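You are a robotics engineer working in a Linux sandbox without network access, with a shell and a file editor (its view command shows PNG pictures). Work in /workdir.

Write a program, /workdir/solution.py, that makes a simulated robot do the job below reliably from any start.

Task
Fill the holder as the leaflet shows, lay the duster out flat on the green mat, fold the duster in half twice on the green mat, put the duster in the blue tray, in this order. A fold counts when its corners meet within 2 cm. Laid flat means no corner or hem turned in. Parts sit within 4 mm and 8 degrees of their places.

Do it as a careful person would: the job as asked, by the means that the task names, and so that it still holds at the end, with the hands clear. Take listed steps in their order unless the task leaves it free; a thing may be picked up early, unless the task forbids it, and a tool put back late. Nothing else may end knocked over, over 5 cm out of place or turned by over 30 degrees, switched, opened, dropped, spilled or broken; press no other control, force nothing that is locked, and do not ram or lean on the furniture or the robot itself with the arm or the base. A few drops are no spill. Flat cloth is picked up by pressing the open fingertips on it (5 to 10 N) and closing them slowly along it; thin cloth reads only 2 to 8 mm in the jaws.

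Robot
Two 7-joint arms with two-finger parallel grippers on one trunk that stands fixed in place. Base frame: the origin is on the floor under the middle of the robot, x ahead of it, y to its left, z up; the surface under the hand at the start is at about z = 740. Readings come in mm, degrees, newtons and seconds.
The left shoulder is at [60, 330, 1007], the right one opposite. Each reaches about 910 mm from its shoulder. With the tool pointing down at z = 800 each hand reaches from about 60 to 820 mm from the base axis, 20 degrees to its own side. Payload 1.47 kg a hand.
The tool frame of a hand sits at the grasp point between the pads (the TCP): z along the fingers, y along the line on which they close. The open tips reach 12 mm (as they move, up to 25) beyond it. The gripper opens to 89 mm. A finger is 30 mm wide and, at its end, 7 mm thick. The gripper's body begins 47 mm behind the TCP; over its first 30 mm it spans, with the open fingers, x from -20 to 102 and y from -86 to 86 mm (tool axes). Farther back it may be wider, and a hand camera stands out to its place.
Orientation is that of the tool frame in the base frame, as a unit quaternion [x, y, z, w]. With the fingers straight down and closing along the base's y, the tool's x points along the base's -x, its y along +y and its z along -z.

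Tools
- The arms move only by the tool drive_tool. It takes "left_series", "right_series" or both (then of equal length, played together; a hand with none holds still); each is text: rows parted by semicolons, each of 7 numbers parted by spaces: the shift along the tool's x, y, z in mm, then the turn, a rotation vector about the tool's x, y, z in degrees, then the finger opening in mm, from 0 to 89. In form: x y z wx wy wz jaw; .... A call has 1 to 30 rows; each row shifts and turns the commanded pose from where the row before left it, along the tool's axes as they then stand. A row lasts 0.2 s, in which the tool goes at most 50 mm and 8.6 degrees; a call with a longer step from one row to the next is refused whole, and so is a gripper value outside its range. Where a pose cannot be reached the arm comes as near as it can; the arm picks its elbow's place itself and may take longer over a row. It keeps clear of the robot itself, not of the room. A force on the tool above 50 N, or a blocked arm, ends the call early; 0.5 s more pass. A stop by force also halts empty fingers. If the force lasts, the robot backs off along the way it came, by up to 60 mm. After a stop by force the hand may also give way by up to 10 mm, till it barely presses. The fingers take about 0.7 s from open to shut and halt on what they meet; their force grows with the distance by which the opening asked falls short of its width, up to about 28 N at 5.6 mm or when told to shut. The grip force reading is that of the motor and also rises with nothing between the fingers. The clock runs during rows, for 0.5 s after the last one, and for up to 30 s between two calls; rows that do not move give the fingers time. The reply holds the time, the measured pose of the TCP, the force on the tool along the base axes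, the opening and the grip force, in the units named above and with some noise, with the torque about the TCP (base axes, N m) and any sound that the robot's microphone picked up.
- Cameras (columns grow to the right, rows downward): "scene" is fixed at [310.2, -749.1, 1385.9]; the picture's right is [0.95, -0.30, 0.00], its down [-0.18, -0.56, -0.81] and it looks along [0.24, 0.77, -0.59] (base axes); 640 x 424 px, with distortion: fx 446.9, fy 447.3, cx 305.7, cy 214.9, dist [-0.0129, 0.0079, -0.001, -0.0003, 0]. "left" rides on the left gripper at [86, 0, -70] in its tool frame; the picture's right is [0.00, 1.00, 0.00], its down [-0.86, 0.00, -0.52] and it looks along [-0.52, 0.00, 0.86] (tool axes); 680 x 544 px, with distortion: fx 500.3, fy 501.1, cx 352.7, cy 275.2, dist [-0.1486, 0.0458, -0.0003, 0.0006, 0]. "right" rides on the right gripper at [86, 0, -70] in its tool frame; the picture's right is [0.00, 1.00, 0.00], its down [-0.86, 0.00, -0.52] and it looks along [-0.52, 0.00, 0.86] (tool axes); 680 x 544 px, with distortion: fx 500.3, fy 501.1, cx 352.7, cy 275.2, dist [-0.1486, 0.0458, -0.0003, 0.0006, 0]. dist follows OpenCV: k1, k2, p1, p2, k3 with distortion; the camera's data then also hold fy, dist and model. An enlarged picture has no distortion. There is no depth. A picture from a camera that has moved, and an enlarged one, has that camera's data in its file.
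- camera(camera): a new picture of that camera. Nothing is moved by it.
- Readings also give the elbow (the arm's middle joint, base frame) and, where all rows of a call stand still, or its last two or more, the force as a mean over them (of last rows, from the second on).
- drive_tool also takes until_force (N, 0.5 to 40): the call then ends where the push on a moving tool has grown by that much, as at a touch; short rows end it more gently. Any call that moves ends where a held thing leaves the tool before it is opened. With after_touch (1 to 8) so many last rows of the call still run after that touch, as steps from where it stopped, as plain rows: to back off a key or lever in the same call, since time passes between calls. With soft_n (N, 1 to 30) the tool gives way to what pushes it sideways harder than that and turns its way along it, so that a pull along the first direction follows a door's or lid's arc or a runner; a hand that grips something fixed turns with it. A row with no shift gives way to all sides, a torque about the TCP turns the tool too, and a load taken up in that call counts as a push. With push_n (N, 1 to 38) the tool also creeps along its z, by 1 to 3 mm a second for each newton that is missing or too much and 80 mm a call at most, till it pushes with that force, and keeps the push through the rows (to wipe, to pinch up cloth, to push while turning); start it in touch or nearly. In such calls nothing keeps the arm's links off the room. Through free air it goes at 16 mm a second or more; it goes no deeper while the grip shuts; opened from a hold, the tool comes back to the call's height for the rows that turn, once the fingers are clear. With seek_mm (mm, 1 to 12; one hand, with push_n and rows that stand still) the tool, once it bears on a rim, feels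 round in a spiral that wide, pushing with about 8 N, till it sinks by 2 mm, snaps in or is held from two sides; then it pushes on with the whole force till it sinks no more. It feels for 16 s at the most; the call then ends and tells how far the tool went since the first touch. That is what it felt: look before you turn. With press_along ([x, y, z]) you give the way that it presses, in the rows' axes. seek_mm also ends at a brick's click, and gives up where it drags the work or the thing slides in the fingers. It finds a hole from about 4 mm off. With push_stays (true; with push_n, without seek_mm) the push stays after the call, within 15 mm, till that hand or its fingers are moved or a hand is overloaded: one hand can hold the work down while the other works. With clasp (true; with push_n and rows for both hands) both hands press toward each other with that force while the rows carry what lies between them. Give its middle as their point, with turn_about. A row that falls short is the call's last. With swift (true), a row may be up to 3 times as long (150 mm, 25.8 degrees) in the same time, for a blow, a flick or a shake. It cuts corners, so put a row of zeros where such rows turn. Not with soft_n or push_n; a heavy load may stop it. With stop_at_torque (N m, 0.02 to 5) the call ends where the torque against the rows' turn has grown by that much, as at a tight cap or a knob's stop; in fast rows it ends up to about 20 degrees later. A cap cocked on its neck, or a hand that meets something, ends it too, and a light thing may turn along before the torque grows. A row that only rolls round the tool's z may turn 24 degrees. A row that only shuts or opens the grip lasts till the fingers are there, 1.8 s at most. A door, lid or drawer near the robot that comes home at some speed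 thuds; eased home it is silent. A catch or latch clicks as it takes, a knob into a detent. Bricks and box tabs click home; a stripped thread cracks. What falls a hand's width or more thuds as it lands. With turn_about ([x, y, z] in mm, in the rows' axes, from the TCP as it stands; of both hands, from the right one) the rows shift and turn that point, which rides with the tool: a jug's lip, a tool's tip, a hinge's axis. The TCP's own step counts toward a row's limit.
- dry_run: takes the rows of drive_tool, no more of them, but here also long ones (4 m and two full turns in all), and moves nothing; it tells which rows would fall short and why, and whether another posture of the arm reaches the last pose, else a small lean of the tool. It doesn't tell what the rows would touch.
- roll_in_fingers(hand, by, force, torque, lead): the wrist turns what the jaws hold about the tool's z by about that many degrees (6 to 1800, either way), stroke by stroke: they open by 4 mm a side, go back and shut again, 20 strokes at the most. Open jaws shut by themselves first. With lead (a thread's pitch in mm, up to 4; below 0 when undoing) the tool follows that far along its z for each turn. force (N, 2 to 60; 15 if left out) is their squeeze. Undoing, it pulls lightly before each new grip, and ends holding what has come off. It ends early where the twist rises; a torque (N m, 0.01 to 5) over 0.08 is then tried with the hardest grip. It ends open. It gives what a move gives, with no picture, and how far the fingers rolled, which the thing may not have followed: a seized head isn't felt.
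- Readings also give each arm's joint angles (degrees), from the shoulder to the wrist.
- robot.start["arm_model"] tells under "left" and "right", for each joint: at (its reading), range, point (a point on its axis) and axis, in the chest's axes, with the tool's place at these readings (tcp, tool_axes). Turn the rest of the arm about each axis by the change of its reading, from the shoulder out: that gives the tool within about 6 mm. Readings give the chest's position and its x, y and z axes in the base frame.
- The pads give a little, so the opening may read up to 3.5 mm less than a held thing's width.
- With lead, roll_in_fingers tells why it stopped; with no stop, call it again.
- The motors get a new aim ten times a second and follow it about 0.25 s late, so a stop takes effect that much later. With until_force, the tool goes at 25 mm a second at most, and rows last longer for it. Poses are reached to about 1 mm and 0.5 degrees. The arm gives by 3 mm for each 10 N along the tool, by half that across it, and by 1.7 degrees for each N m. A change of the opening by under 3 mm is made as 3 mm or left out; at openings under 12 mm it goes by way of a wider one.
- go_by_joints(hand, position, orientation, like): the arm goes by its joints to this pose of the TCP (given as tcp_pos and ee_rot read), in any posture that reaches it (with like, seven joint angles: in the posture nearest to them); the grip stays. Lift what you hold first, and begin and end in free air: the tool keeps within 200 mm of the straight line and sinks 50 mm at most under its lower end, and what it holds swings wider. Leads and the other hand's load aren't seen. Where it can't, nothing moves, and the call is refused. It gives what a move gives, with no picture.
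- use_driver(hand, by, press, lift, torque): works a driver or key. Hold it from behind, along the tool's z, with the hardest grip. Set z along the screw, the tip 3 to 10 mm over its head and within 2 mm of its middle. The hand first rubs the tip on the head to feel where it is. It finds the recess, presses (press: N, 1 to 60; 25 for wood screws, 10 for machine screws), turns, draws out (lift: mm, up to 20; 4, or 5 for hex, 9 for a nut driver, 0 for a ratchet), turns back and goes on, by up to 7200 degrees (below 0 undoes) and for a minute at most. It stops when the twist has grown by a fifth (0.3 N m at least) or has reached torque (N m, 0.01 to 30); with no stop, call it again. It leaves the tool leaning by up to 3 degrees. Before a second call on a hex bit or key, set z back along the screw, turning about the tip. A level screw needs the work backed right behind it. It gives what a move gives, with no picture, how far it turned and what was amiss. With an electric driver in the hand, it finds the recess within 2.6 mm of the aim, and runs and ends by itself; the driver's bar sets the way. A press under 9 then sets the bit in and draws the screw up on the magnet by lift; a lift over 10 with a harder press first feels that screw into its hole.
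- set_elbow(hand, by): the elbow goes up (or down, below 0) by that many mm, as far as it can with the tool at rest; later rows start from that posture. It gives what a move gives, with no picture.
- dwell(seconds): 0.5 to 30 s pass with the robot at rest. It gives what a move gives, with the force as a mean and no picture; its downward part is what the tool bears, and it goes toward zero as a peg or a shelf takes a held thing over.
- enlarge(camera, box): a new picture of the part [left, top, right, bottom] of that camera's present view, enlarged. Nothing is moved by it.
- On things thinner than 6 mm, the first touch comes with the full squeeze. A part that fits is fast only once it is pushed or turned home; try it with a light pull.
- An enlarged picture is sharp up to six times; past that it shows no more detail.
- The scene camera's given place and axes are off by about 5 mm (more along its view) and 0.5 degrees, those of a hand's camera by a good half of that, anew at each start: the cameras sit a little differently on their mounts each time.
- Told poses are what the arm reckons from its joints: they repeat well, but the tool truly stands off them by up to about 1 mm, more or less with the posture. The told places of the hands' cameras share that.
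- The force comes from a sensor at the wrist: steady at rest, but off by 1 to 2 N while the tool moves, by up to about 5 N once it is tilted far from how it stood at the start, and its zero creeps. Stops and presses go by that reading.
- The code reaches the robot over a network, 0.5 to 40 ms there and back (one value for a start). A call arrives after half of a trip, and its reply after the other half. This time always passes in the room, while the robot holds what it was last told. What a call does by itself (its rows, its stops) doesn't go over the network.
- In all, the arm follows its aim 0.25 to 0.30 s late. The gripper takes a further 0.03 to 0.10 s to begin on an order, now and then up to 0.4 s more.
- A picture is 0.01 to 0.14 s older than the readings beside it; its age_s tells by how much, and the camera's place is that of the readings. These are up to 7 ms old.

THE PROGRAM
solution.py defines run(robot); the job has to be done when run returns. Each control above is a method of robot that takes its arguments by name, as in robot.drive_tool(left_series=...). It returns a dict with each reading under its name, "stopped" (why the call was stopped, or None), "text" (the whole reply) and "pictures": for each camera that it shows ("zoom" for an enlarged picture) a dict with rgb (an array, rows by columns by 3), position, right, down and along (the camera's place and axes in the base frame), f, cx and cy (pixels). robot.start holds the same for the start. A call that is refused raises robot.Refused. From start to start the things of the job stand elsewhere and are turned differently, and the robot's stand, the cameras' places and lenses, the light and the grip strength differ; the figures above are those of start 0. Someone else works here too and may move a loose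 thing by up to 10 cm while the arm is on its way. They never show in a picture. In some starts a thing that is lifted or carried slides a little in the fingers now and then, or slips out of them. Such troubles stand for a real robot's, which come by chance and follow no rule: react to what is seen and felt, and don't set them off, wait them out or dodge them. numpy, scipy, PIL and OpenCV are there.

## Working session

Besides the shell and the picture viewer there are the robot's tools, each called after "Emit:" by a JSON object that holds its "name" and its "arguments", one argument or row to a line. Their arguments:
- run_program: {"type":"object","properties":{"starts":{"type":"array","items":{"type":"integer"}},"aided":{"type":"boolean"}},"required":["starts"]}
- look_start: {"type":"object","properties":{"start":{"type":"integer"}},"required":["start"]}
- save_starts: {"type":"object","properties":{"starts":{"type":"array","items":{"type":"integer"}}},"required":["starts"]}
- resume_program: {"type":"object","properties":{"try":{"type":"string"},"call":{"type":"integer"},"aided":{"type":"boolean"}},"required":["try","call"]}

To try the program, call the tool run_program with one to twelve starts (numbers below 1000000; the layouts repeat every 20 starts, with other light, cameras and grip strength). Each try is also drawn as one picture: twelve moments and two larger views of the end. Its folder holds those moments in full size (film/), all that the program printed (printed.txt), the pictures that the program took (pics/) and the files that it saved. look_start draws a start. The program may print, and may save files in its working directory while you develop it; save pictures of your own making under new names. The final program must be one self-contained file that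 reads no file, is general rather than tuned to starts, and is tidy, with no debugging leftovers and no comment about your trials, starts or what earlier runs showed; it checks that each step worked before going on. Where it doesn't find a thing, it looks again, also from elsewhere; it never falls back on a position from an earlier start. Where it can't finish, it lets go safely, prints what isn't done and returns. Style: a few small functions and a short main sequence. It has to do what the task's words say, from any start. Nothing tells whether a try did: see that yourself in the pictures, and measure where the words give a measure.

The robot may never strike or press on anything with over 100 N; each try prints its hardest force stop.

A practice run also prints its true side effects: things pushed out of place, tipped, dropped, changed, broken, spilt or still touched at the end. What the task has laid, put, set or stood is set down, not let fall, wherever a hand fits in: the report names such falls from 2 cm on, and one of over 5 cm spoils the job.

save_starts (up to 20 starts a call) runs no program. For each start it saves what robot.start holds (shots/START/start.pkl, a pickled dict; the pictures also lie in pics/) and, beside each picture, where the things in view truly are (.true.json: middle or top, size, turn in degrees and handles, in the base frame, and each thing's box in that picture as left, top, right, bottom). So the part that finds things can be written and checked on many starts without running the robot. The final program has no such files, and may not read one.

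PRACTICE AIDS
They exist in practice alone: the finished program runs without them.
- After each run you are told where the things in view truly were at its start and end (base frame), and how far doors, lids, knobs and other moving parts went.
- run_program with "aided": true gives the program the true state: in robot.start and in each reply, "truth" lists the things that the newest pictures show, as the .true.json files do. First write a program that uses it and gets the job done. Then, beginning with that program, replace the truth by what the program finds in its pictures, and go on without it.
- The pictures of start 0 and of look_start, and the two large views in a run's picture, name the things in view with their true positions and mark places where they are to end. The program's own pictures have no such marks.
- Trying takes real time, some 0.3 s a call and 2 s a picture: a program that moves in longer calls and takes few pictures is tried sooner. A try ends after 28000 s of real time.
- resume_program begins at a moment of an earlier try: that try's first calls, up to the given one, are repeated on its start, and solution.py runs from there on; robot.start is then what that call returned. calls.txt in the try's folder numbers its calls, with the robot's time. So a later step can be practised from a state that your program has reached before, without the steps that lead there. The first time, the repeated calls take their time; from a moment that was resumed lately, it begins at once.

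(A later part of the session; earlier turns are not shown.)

View /workdir/v/a.jpg

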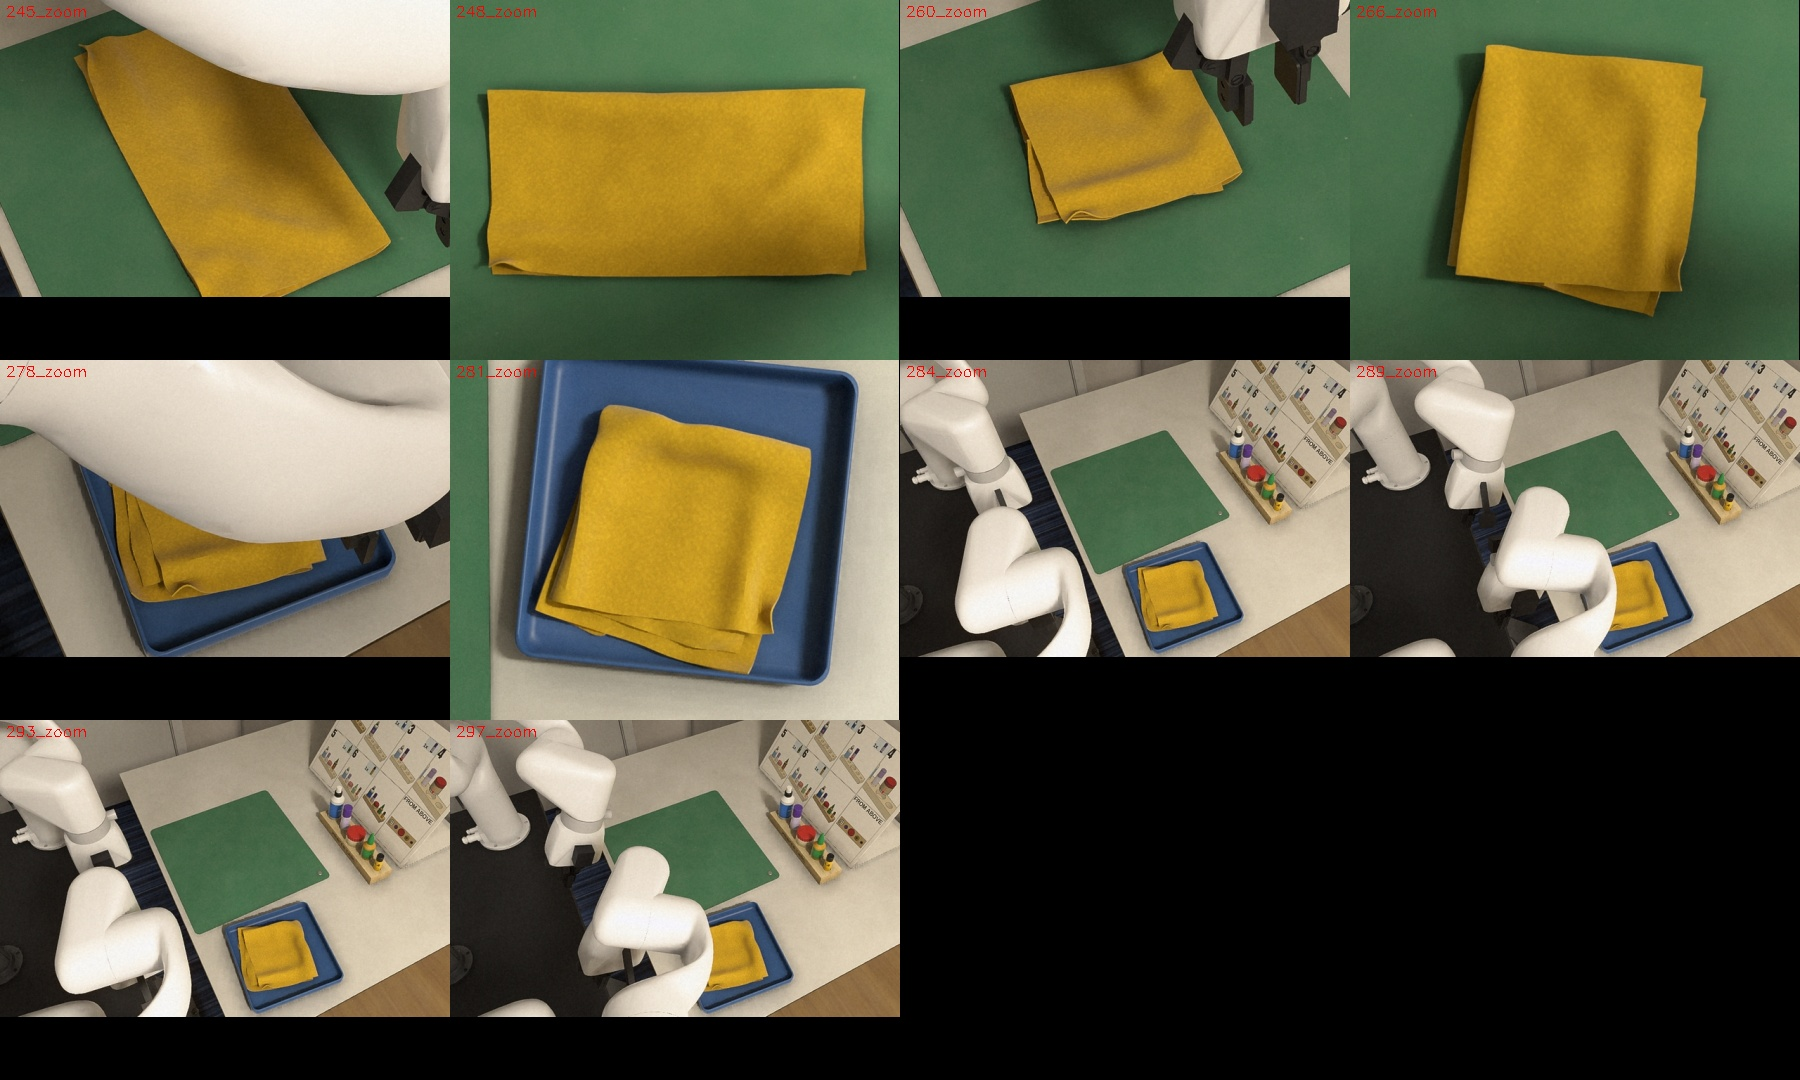

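```bash
cd /workdir && ls && wc -l src/*.py && cat src/1_head.py src/2_vision.py
```

```text
base.py
build.sh
heaps.py
last.sh
log.txt
mont.py
ov.py
pics
pk.py
runs
shots
sm.py
sm.sh
solution.py
src
src_021
src_022
start0
sub.py
t1.py
t10.py
t11.py
t12.py
t13.py
t14.py
t2.py
t3.py
t4.py
t5.py
t6.py
t7.py
t8.py
t9.py
util.py
v
z.sh
  136 src/1_head.py
  292 src/2_vision.py
  207 src/3_arms.py
  354 src/4_holder.py
  561 src/5_cloth.py
  107 src/dev.py
   17 src/x.py
   14 src/y.py
 1688 total
"""Fill the wooden holder, then lay the duster flat, fold it twice and put it in the tray.

Lengths are in mm and angles in degrees, in the robot's base frame. A hand's pose is
(x, y, z, yaw, lean, roll), with the fingers straight down where lean and roll are 0.
"""
from collections import namedtuple
from contextlib import suppress
from itertools import combinations, permutations, product

import cv2
import numpy as np
from scipy import ndimage
from scipy.optimize import least_squares
from scipy.spatial import cKDTree
from scipy.spatial.transform import Rotation

UP = np.array([0.0, 0.0, 1.0])
SIDE = {"left": 1, "right": -1}
OPEN = 89
CAMERA = np.array([86.0, 0.0, -70.0])
PLUMB_LEAN = -31
TABLE_Z, MAT_Z, HOLDER_Z = 740.0, 742.0, 768.0
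MAT_SIZE, TRAY_SIZE, HOLDER_SIZE = (340, 340), (190, 190), (232, 58)
HOLE_DEPTH, HOLE_PLAY = 19, 0.8

# A part is a stack of bands: (bottom, top, bottom radius, top radius, colour).
Part = namedtuple("Part", "name hole radius height grip_height key bands")
PARTS = (
    Part("spray bottle", -92, 17, 114, 67, 1,
         ((0, 20, 17, 17, "white"), (20, 68, 17, 17, "blue"), (68, 78, 17, 17, "white"),
          (78, 90, 17, 9, "white"), (90, 102, 9, 9, "black"), (102, 114, 6.5, 6.5, "white"))),
    Part("glue stick", -47, 11, 88, 74, 2,
         ((0, 12, 10.5, 10.5, "purple"), (12, 64, 11, 11, "white"), (64, 88, 10.7, 10.7, "purple"))),
    Part("grease pot", 3, 22, 48, 42, 1, ((0, 36, 22, 22, "cream"), (36, 48, 22.3, 22.3, "red"))),
    Part("oil bottle", 56, 14, 98, 48, 3,
         ((0, 23, 14, 14, "yellow"), (23, 54, 14, 14, "green"), (54, 58, 14, 14, "yellow"),
          (58, 68, 14, 7, "yellow"), (68, 76, 7.3, 7.3, "green"), (76, 98, 7.3, 2, "green"))),
    Part("nozzle tube", 97, 8, 64, 52, 0, ((0, 51, 8, 8, "yellow"), (51, 64, 8, 8, "black"))),
)

Flat = namedtuple("Flat", "centre yaw size")
Stance = namedtuple("Stance", "foot axis")


class Unfinished(Exception):
    """A step could not be done."""


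# ---------------------------------------------------------------- geometry

def unit(v):
    return v / np.maximum(np.linalg.norm(v, axis=-1, keepdims=True), 1e-9)


def length(v):
    return np.linalg.norm(v, axis=-1)


def wrap(angle):
    return (angle + 180) % 360 - 180


def heading(angle):
    angle = np.radians(angle)
    return np.stack([np.cos(angle), np.sin(angle), np.zeros_like(angle)], axis=-1)


def bearing(v):
    return np.degrees(np.arctan2(v[..., 1], v[..., 0]))


def at_height(point, z):
    return np.array([point[0], point[1], z], float)


def ramp(value, zero, one):
    return np.clip((value - zero) / (one - zero), 0, 1)


def grid(centre, half, step):
    """Level square grid of points, indexed [x, y]."""
    ticks = np.arange(-half, half + step / 2, step)
    x, y = np.meshgrid(ticks, ticks, indexing="ij")
    return centre + np.stack([x, y, np.zeros_like(x)], axis=-1)


def corners_of(flat):
    signs = np.array([[1, 1], [-1, 1], [-1, -1], [1, -1]])
    return flat.centre + (signs * flat.size / 2) @ heading([flat.yaw, flat.yaw + 90])


def outside(flat, points):
    """Level distance of points from a rectangle, below 0 inside it."""
    over = np.abs((points - flat.centre) @ heading([flat.yaw, flat.yaw + 90]).T) - np.divide(flat.size, 2)
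    return length(np.maximum(over, 0)) + np.minimum(over.max(axis=-1), 0)


def ring(axis, count):
    """Unit vectors all round an axis."""
    u = unit(np.cross(axis, UP if abs(axis[2]) < 0.7 else [1.0, 0, 0]))
    return heading(np.arange(count) * 360 / count)[:, :2] @ [u, np.cross(axis, u)]


def tool_axes(pose):
    """Rotation matrix whose columns are the tool's axes."""
    yaw, lean, roll = pose[-3:]
    return Rotation.from_euler("ZYX", [yaw, -lean, roll], degrees=True).as_matrix() * [-1, 1, -1]


def pose_with(tool_point, place, yaw, lean=0, roll=0):
    """The pose that brings a point given in the tool frame to a place."""
    return np.array([*(place - tool_axes((yaw, lean, roll)) @ tool_point), yaw, lean, roll])


def shifted(pose, shift):
    return np.array([*(pose[:3] + shift), *pose[3:]])


def tip_reach(jaw):
    """How far the fingertips stand beyond the TCP at an opening."""
    return np.sqrt(55 ** 2 - (jaw / 2 - 9) ** 2) - 30


def finger_boxes(jaw):
    """The fingers as boxes (x range, y range, z range) in the tool frame."""
    tip, inner = tip_reach(jaw), jaw / 2
    return [((-wide, wide), (side * inner, side * (inner + thick)), (tip - back, tip - front))
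            for side in (1, -1)
            for wide, thick, front, back in ((15, 7, 0, 20), (15, 13, 20, 42), (13, 22, 42, 54), (13, 34, 54, 72))]


def box_points(box, step):
    ticks = [np.linspace(a, b, int(abs(b - a) / step) + 2) for a, b in box]
    return np.stack(np.meshgrid(*ticks), axis=-1).reshape(-1, 3)


# ---------------------------------------------------------------- pictures

def white_of(rgb):
    """The colour of the white table, taken round the green mat where a picture shows that."""
    red, green, blue = np.moveaxis(cv2.blur(rgb, (5, 5)).astype(float), -1, 0)
    pale = (green > 100) & (green < 250) & (red > 0.93 * green) & (blue > 0.68 * red) & (blue < 1.04 * red)
    mat = ndimage.minimum_filter((green > 1.15 * red) & (green > 1.1 * blue), 15)
    for chosen in (pale & ndimage.maximum_filter(mat, 121), pale):
        if chosen.sum() > 500:
            dim = chosen & (red <= max(248, np.quantile(red[chosen], 0.1)))
            shares = [np.median(red[dim] / green[dim]), 1, np.quantile(blue[chosen] / green[chosen], 0.6)]
            return np.median(green[chosen]) * np.array(shares)
    return np.full(3, 170.0)


def balanced(rgb, white, burnt):
    """A picture divided by its white, with burnt-out channels made good from the others."""
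    red, green, blue = np.moveaxis(rgb / white, -1, 0)
    green = green + burnt[..., 1] * np.maximum(blue - green, 0.7 * (green - blue))
    red = red + burnt[..., 0] * np.maximum(green + 0.25 * (green - blue) - red, 0)
    return cv2.GaussianBlur(np.dstack([red, green, blue]).astype(np.float32), (0, 0), 0.8)


def colour_maps(rgb, glare):
    """How well each pixel of a balanced picture matches each named colour, from 0 to 1."""
    hue, sat, val = np.moveaxis(cv2.cvtColor(rgb, cv2.COLOR_RGB2HSV), -1, 0)

    def near(middle, spread):
        return ramp(np.abs(wrap(hue - middle)), spread + 10, spread)

    timber = near(45, 13) * ramp(sat, 0.1, 0.16) * ramp(sat, 0.42, 0.32) * val
    brightest = np.maximum(cv2.dilate(np.maximum(timber, glare * val), np.ones((31, 31))), 0.4)
    return {
        "white": ramp(sat, 0.32, 0.2) * ramp(val, 0.25, 0.45),
        "black": ramp(sat * val, 0.16, 0.07) * (0.3 * ramp(val, 1.1, 0.8) + 0.7 * ramp(val, 0.6, 0.3)),
        "cream": near(60, 30) * ramp(sat, 0.5, 0.38) * ramp(val, 0.15, 0.3),
        "red": near(0, 12) * ramp(sat, 0.15, 0.35),
        "yellow": near(46, 14) * ramp(sat, 0.33, 0.5),
        "green": near(135, 12) * ramp(sat, 0.38, 0.54),
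        "mat": near(147, 18) * ramp(sat, 0.1, 0.22),
        "blue": near(216, 12) * ramp(sat, 0.1, 0.28) * ramp(val, 0.2, 0.45),
        "purple": near(259, 14) * ramp(sat, 0.2, 0.36),
        "wood": np.maximum(ramp(timber / brightest, 0.6, 0.9), 0.65 * glare),
    }


class Picture:
    """A hand camera's picture with its geometry, its colours and the part not hidden by the fingers."""

    def __init__(self, shot, white, pose, jaw):
        self.eye = np.array(shot["position"])
        self.axes = np.array([shot["right"], shot["down"], shot["along"]])
        self.focal = np.array([shot["f"], shot.get("fy", shot["f"])])
        self.middle = np.array([shot["cx"], shot["cy"]])
        self.dist = np.array(shot.get("dist", np.zeros(5)), float)
        burnt = ramp(cv2.blur(shot["rgb"].astype(np.float32), (3, 3)), 248, 253)
        self.rgb = balanced(shot["rgb"], white, burnt)
        self.colours = colour_maps(self.rgb, burnt[..., 1])
        self.clear = np.ones(self.rgb.shape[:2], np.float32)
        for box in finger_boxes(jaw):
            corners = self.pixels(pose[:3] + box_points(box, 100) @ tool_axes(pose).T)
            hull = cv2.convexHull(corners.astype(np.int32))
            cv2.fillConvexPoly(self.clear, hull, 0)
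            cv2.polylines(self.clear, [hull], True, 0, 24)

    def pixels(self, points):
        local = (points - self.eye) @ self.axes.T
        depth = np.maximum(local[..., 2], 1e-3)
        x, y = np.clip(local[..., 0] / depth, -2, 2), np.clip(local[..., 1] / depth, -2, 2)
        k1, k2, p1, p2, k3 = self.dist
        r2 = x * x + y * y
        gain = 1 + r2 * (k1 + r2 * (k2 + r2 * k3))
        bent = [x * gain + 2 * p1 * x * y + p2 * (r2 + 2 * x * x), y * gain + 2 * p2 * x * y + p1 * (r2 + 2 * y * y)]
        return np.stack(bent, axis=-1) * self.focal + self.middle

    def on_level(self, point, z):
        """Where the line of sight through a point meets the height z."""
        return self.eye + (point - self.eye) * (z - self.eye[2]) / (point[2] - self.eye[2])


def sample(image, pixels):
    return ndimage.map_coordinates(image, [pixels[..., 1], pixels[..., 0]], order=1)


def colour_at(pictures, colour, points):
    """The mean match of a colour at points, and whether any picture shows them."""
    total, count = 0, 0
    for picture in pictures:
        pixels = picture.pixels(points)
        clear = sample(picture.clear, pixels)
        total, count = total + clear * sample(picture.colours[colour], pixels), count + clear
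    return total / np.maximum(count, 1e-3), count > 0.5


def find_edges(picture, pixels, normals, colours, reach):
    """Along each outward normal, the offset at which its colour ends, and how clear that edge is."""
    offsets = np.arange(-reach - 3, reach + 3.1, 0.5)
    lines = pixels[:, None] + offsets[:, None] * normals[:, None]
    match = np.zeros(lines.shape[:2])
    for colour in set(colours):
        match[colours == colour] = sample(picture.colours[colour], lines[colours == colour])
    tone = np.sqrt(np.stack([sample(picture.rgb[..., k], lines) for k in range(3)], axis=-1) + 0.02)
    clear = sample(picture.clear, lines)
    ends = np.clip(match[:, :-12] - match[:, 12:], 0, 0.5) * 2 * clear[:, :-12] * clear[:, 12:]
    strength, offsets = ends * length(tone[:, 8:-4] - tone[:, 4:-8]), offsets[6:-6]
    peak = offsets[np.argmax(strength * np.exp(-0.5 * (offsets / reach) ** 2), axis=1)]
    strength = strength * (np.abs(offsets - peak[:, None]) <= 1.5)
    weight = strength ** 3 + 1e-12
    return weight @ offsets / weight.sum(axis=1), ramp(strength.max(axis=1), 0.015, 0.06)


def fit_edges(pictures, outline, place, slack, reaches):
    """Fit a model's outline to colour edges; give its parameters and the share of edges that agree.

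    outline(picture, parameters) gives model points, outward picture normals and inner colours;
    place(parameters, model points) gives base points; slack is each parameter's likely size.
    """
    parameters = np.zeros(len(slack))
    for reach in reaches:
        found = []
        for picture in pictures:
            points, normals, colours = outline(picture, parameters)
            placed = place(parameters, points)
            pixels = picture.pixels(placed)
            span = np.ceil(max(2, reach * picture.focal[0] / length(placed - picture.eye).mean()))
            offsets, weights = find_edges(picture, pixels, normals, colours, span)
            found.append((picture, points, normals, pixels + offsets[:, None] * normals, weights))
        weights = np.concatenate([entry[-1] for entry in found])

        def misses(trial):
            return np.concatenate([((picture.pixels(place(trial, points)) - edges) * normals).sum(axis=1)
                                   for picture, points, normals, edges, _ in found])

        def residuals(trial):
            tolerance = max(0.7, span / 5)
            miss = misses(trial) / tolerance
            return np.r_[weights * tolerance * np.sign(miss) * np.sqrt(np.log1p(miss ** 2)), trial / slack]

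        parameters = least_squares(residuals, parameters, x_scale=slack, max_nfev=15).x
    shown = sum(sample(picture.clear, edges).sum() for picture, _, _, edges, _ in found)
    return parameters, (weights * (np.abs(misses(parameters)) < 1.5)).sum() / max(shown, 40)


# ---------------------------------------------------------------- finding the rigid things

def find_flat(pictures, colour, size, centre, half, yaws, holes=()):
    """The rectangle of a colour and size that fits best round a centre, and its score from 0 to 1."""
    step = 3
    rim = int((np.hypot(*size) / 2 + 30) / step)
    points = grid(centre, half + rim * step, step)
    match, seen = colour_at(pictures, colour, points)
    evidence = ((2 * match - 1) * seen).astype(np.float32)
    patch = grid(np.zeros(3), rim * step, step)
    best = (None, -1)
    for yaw in yaws:
        gap = outside(Flat(np.zeros(3), yaw, size), patch)
        body, rest = gap < 0, (gap > 6) & (gap < 22)
        for along, radius in holes:
            hole = length(patch - along * heading(yaw)) < radius
            body, rest = body & ~hole, rest + 4 * hole
        kernel = (0.55 * body / body.sum() - 0.45 * rest / rest.sum()).astype(np.float32)
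        score = cv2.filter2D(evidence, -1, kernel, borderType=cv2.BORDER_CONSTANT)[rim:-rim, rim:-rim]
        index = np.unravel_index(np.argmax(score), score.shape)
        if score[index] > best[1]:
            best = (Flat(points[rim:, rim:][index], yaw, size), score[index])
    return best


def fit_flat(pictures, colour, flat, holes=(), lift=0.2, reaches=(8, 4, 2)):
    """Refine a rectangle on its edges; give it and the share of edges that agree."""
    corners = corners_of(Flat(np.zeros(3), 0, flat.size))
    points, outward = [], []
    for a, b in zip(corners, np.roll(corners, -1, axis=0)):
        points.append(np.linspace(a, b, int(length(b - a) / 3))[1:-1])
        outward.append(np.tile(unit(np.cross(b - a, UP)), (len(points[-1]), 1)))
    for along, radius in holes:
        outward.append(-ring(UP, 48))
        points.append([along, 0, 0] - radius * outward[-1])
    points, outward = np.vstack(points), np.vstack(outward)

    def place(change, model):
        turn = Rotation.from_euler("z", flat.yaw + change[3], degrees=True)
        return flat.centre + change[:3] + turn.apply(model)

    def outline(picture, change):
        normals = picture.pixels(place(change, points + outward)) - picture.pixels(place(change, points))
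        return points, unit(normals), np.full(len(points), colour)

    change, share = fit_edges(pictures, outline, place, np.array([20, 20, lift, 10]), reaches)
    return Flat(flat.centre + change[:3], flat.yaw + change[3], flat.size), share


def holes_of(parts):
    return [(part.hole, part.radius + HOLE_PLAY) for part in parts]


def part_scores(pictures, part, feet, axis):
    """How well the pictures show the part with its foot at each of these places, from 0 to 1."""
    around = ring(axis, 12)
    top = part.bands[-1]
    faces = [band + (False,) for band in part.bands] + [(top[1], top[1], top[3], 0, top[4], False)]
    low, high, _, _, colour = part.bands[part.key]
    faces.append((low, high, part.radius + 6, part.radius + 6, colour, True))
    hits, areas = {}, {}
    for low, high, wide, narrow, colour, beside in faces:
        points = np.vstack([axis * (low + t * (high - low)) + around * (wide + t * (narrow - wide))
                            for t in (0.3, 0.7)])
        normals = np.tile(around * (high - low) + axis * (wide - narrow), (2, 1)) * (wide + narrow) / 8
        for picture in pictures:
            placed = feet[:, None] + points
            pixels = picture.pixels(placed)
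            area = (unit(picture.eye - placed) * normals).sum(axis=-1)
            match = sample(picture.colours[colour], pixels)
            if beside:
                area, match = 30.0 * (np.abs(area) < 0.2 * length(normals)), 1 - match
            area = np.maximum(area, 0) * sample(picture.clear, pixels)
            hits[colour, beside] = hits.get((colour, beside), 0) + (area * match).sum(axis=1)
            areas[colour, beside] = areas.get((colour, beside), 0) + area.sum(axis=1)
    doubt = {key: 0.0 if key == (part.bands[part.key][4], False) else 0.6 for key in hits}
    shares = [(hits[key] + 30 * doubt[key]) / (areas[key] + 30) for key in hits]
    return np.prod(shares, axis=0) ** (1 / len(shares))


def fit_part(pictures, part, stance, lift, tilt, reaches=(4, 2, 1)):
    """Refine a stance on the outlines of the part's bands; give it and the share that agree."""
    around = ring(stance.axis, 48)
    pivot = stance.axis * part.grip_height

    def turn(change):
        return Rotation.from_rotvec(change[3:] @ around[[0, 12]], degrees=True)

    def place(change, model):
        return stance.foot + pivot + change[:3] + turn(change).apply(model - pivot)

    def outline(picture, change):
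        level = (picture.eye - stance.foot) @ stance.axis
        points, normals, colours, nearer = [], [], [], []
        for low, high, wide, narrow, colour in sorted(part.bands, key=lambda band: abs(band[0] + band[1] - 2 * level)):
            rims = np.vstack([stance.axis * low + around * wide, stance.axis * high + around * narrow])
            pixels = picture.pixels(place(change, rims)).astype(np.float32)
            hull = cv2.convexHull(pixels, returnPoints=False).ravel()
            for a, b in zip(hull, np.roll(hull, -1)):
                run = pixels[b] - pixels[a]
                count = 1 + int(length(run) / 6)
                for t in (np.arange(count) + 0.5) / count:
                    if all(cv2.pointPolygonTest(other, tuple(pixels[a] + t * run), True) < -2 for other in nearer):
                        points.append(rims[a] + t * (rims[b] - rims[a]))
                        normals.append([run[1], -run[0]])
                        colours.append(colour)
            nearer.append(pixels[hull])
        return np.array(points), unit(np.array(normals)), np.array(colours)

    change, share = fit_edges(pictures, outline, place, np.array([20, 20, lift, tilt, tilt]), reaches)
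    return Stance(place(change, np.zeros(3)), turn(change).apply(stance.axis)), share


def find_part(pictures, part, spots, axes):
    """The stance that fits best with the part's middle over one of these spots, and its score."""
    low, high, _, _, colour = part.bands[part.key]
    spreads = []
    for picture in pictures:
        match = picture.colours[colour] * picture.clear
        wider = int(3.5 * part.radius * picture.focal[0] / (picture.eye[2] - TABLE_Z - part.height))
        spreads.append(cv2.dilate(cv2.morphologyEx(match, cv2.MORPH_TOPHAT, np.ones((wider, wider))), np.ones((25, 25))))
    leads = []
    for axis in axes:
        feet = spots + UP * rest_height(part, axis) - axis * part.height / 2
        marked = [sample(spread, picture.pixels(feet + axis * (low + high) / 2))
                  for spread, picture in zip(spreads, pictures)]
        feet = feet[np.max(marked, axis=0) > 0.6]
        scores = part_scores(pictures, part, feet, axis) if len(feet) else np.zeros(1)
        for _ in range(3):
            if scores.max() > 0.35:
                leads.append((scores.max(), Stance(feet[np.argmax(scores)], axis)))
                scores[length(feet - leads[-1][1].foot) < 20] = 0
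    best = (None, 0)
    for score, stance in sorted(leads, key=lambda lead: -lead[0])[:5]:
        tilt = 0.3 if abs(stance.axis[2]) > 0.7 else 5
        stances, shares = zip(*(fit_part([picture], part, stance, 0.2, tilt) for picture in pictures))
        weights = np.square(shares) + 1e-6
        score *= np.sqrt(np.average(shares, weights=weights))
        if score > best[1]:
            foot, axis = np.average(stances, axis=0, weights=weights)
            best = (Stance(foot, unit(axis)), score)
    return best


def rest_height(part, axis):
    """How high the middle of a part is over the surface that it rests on."""
    return abs(axis[2]) * part.height / 2 + length(axis[:2]) * part.radius
```

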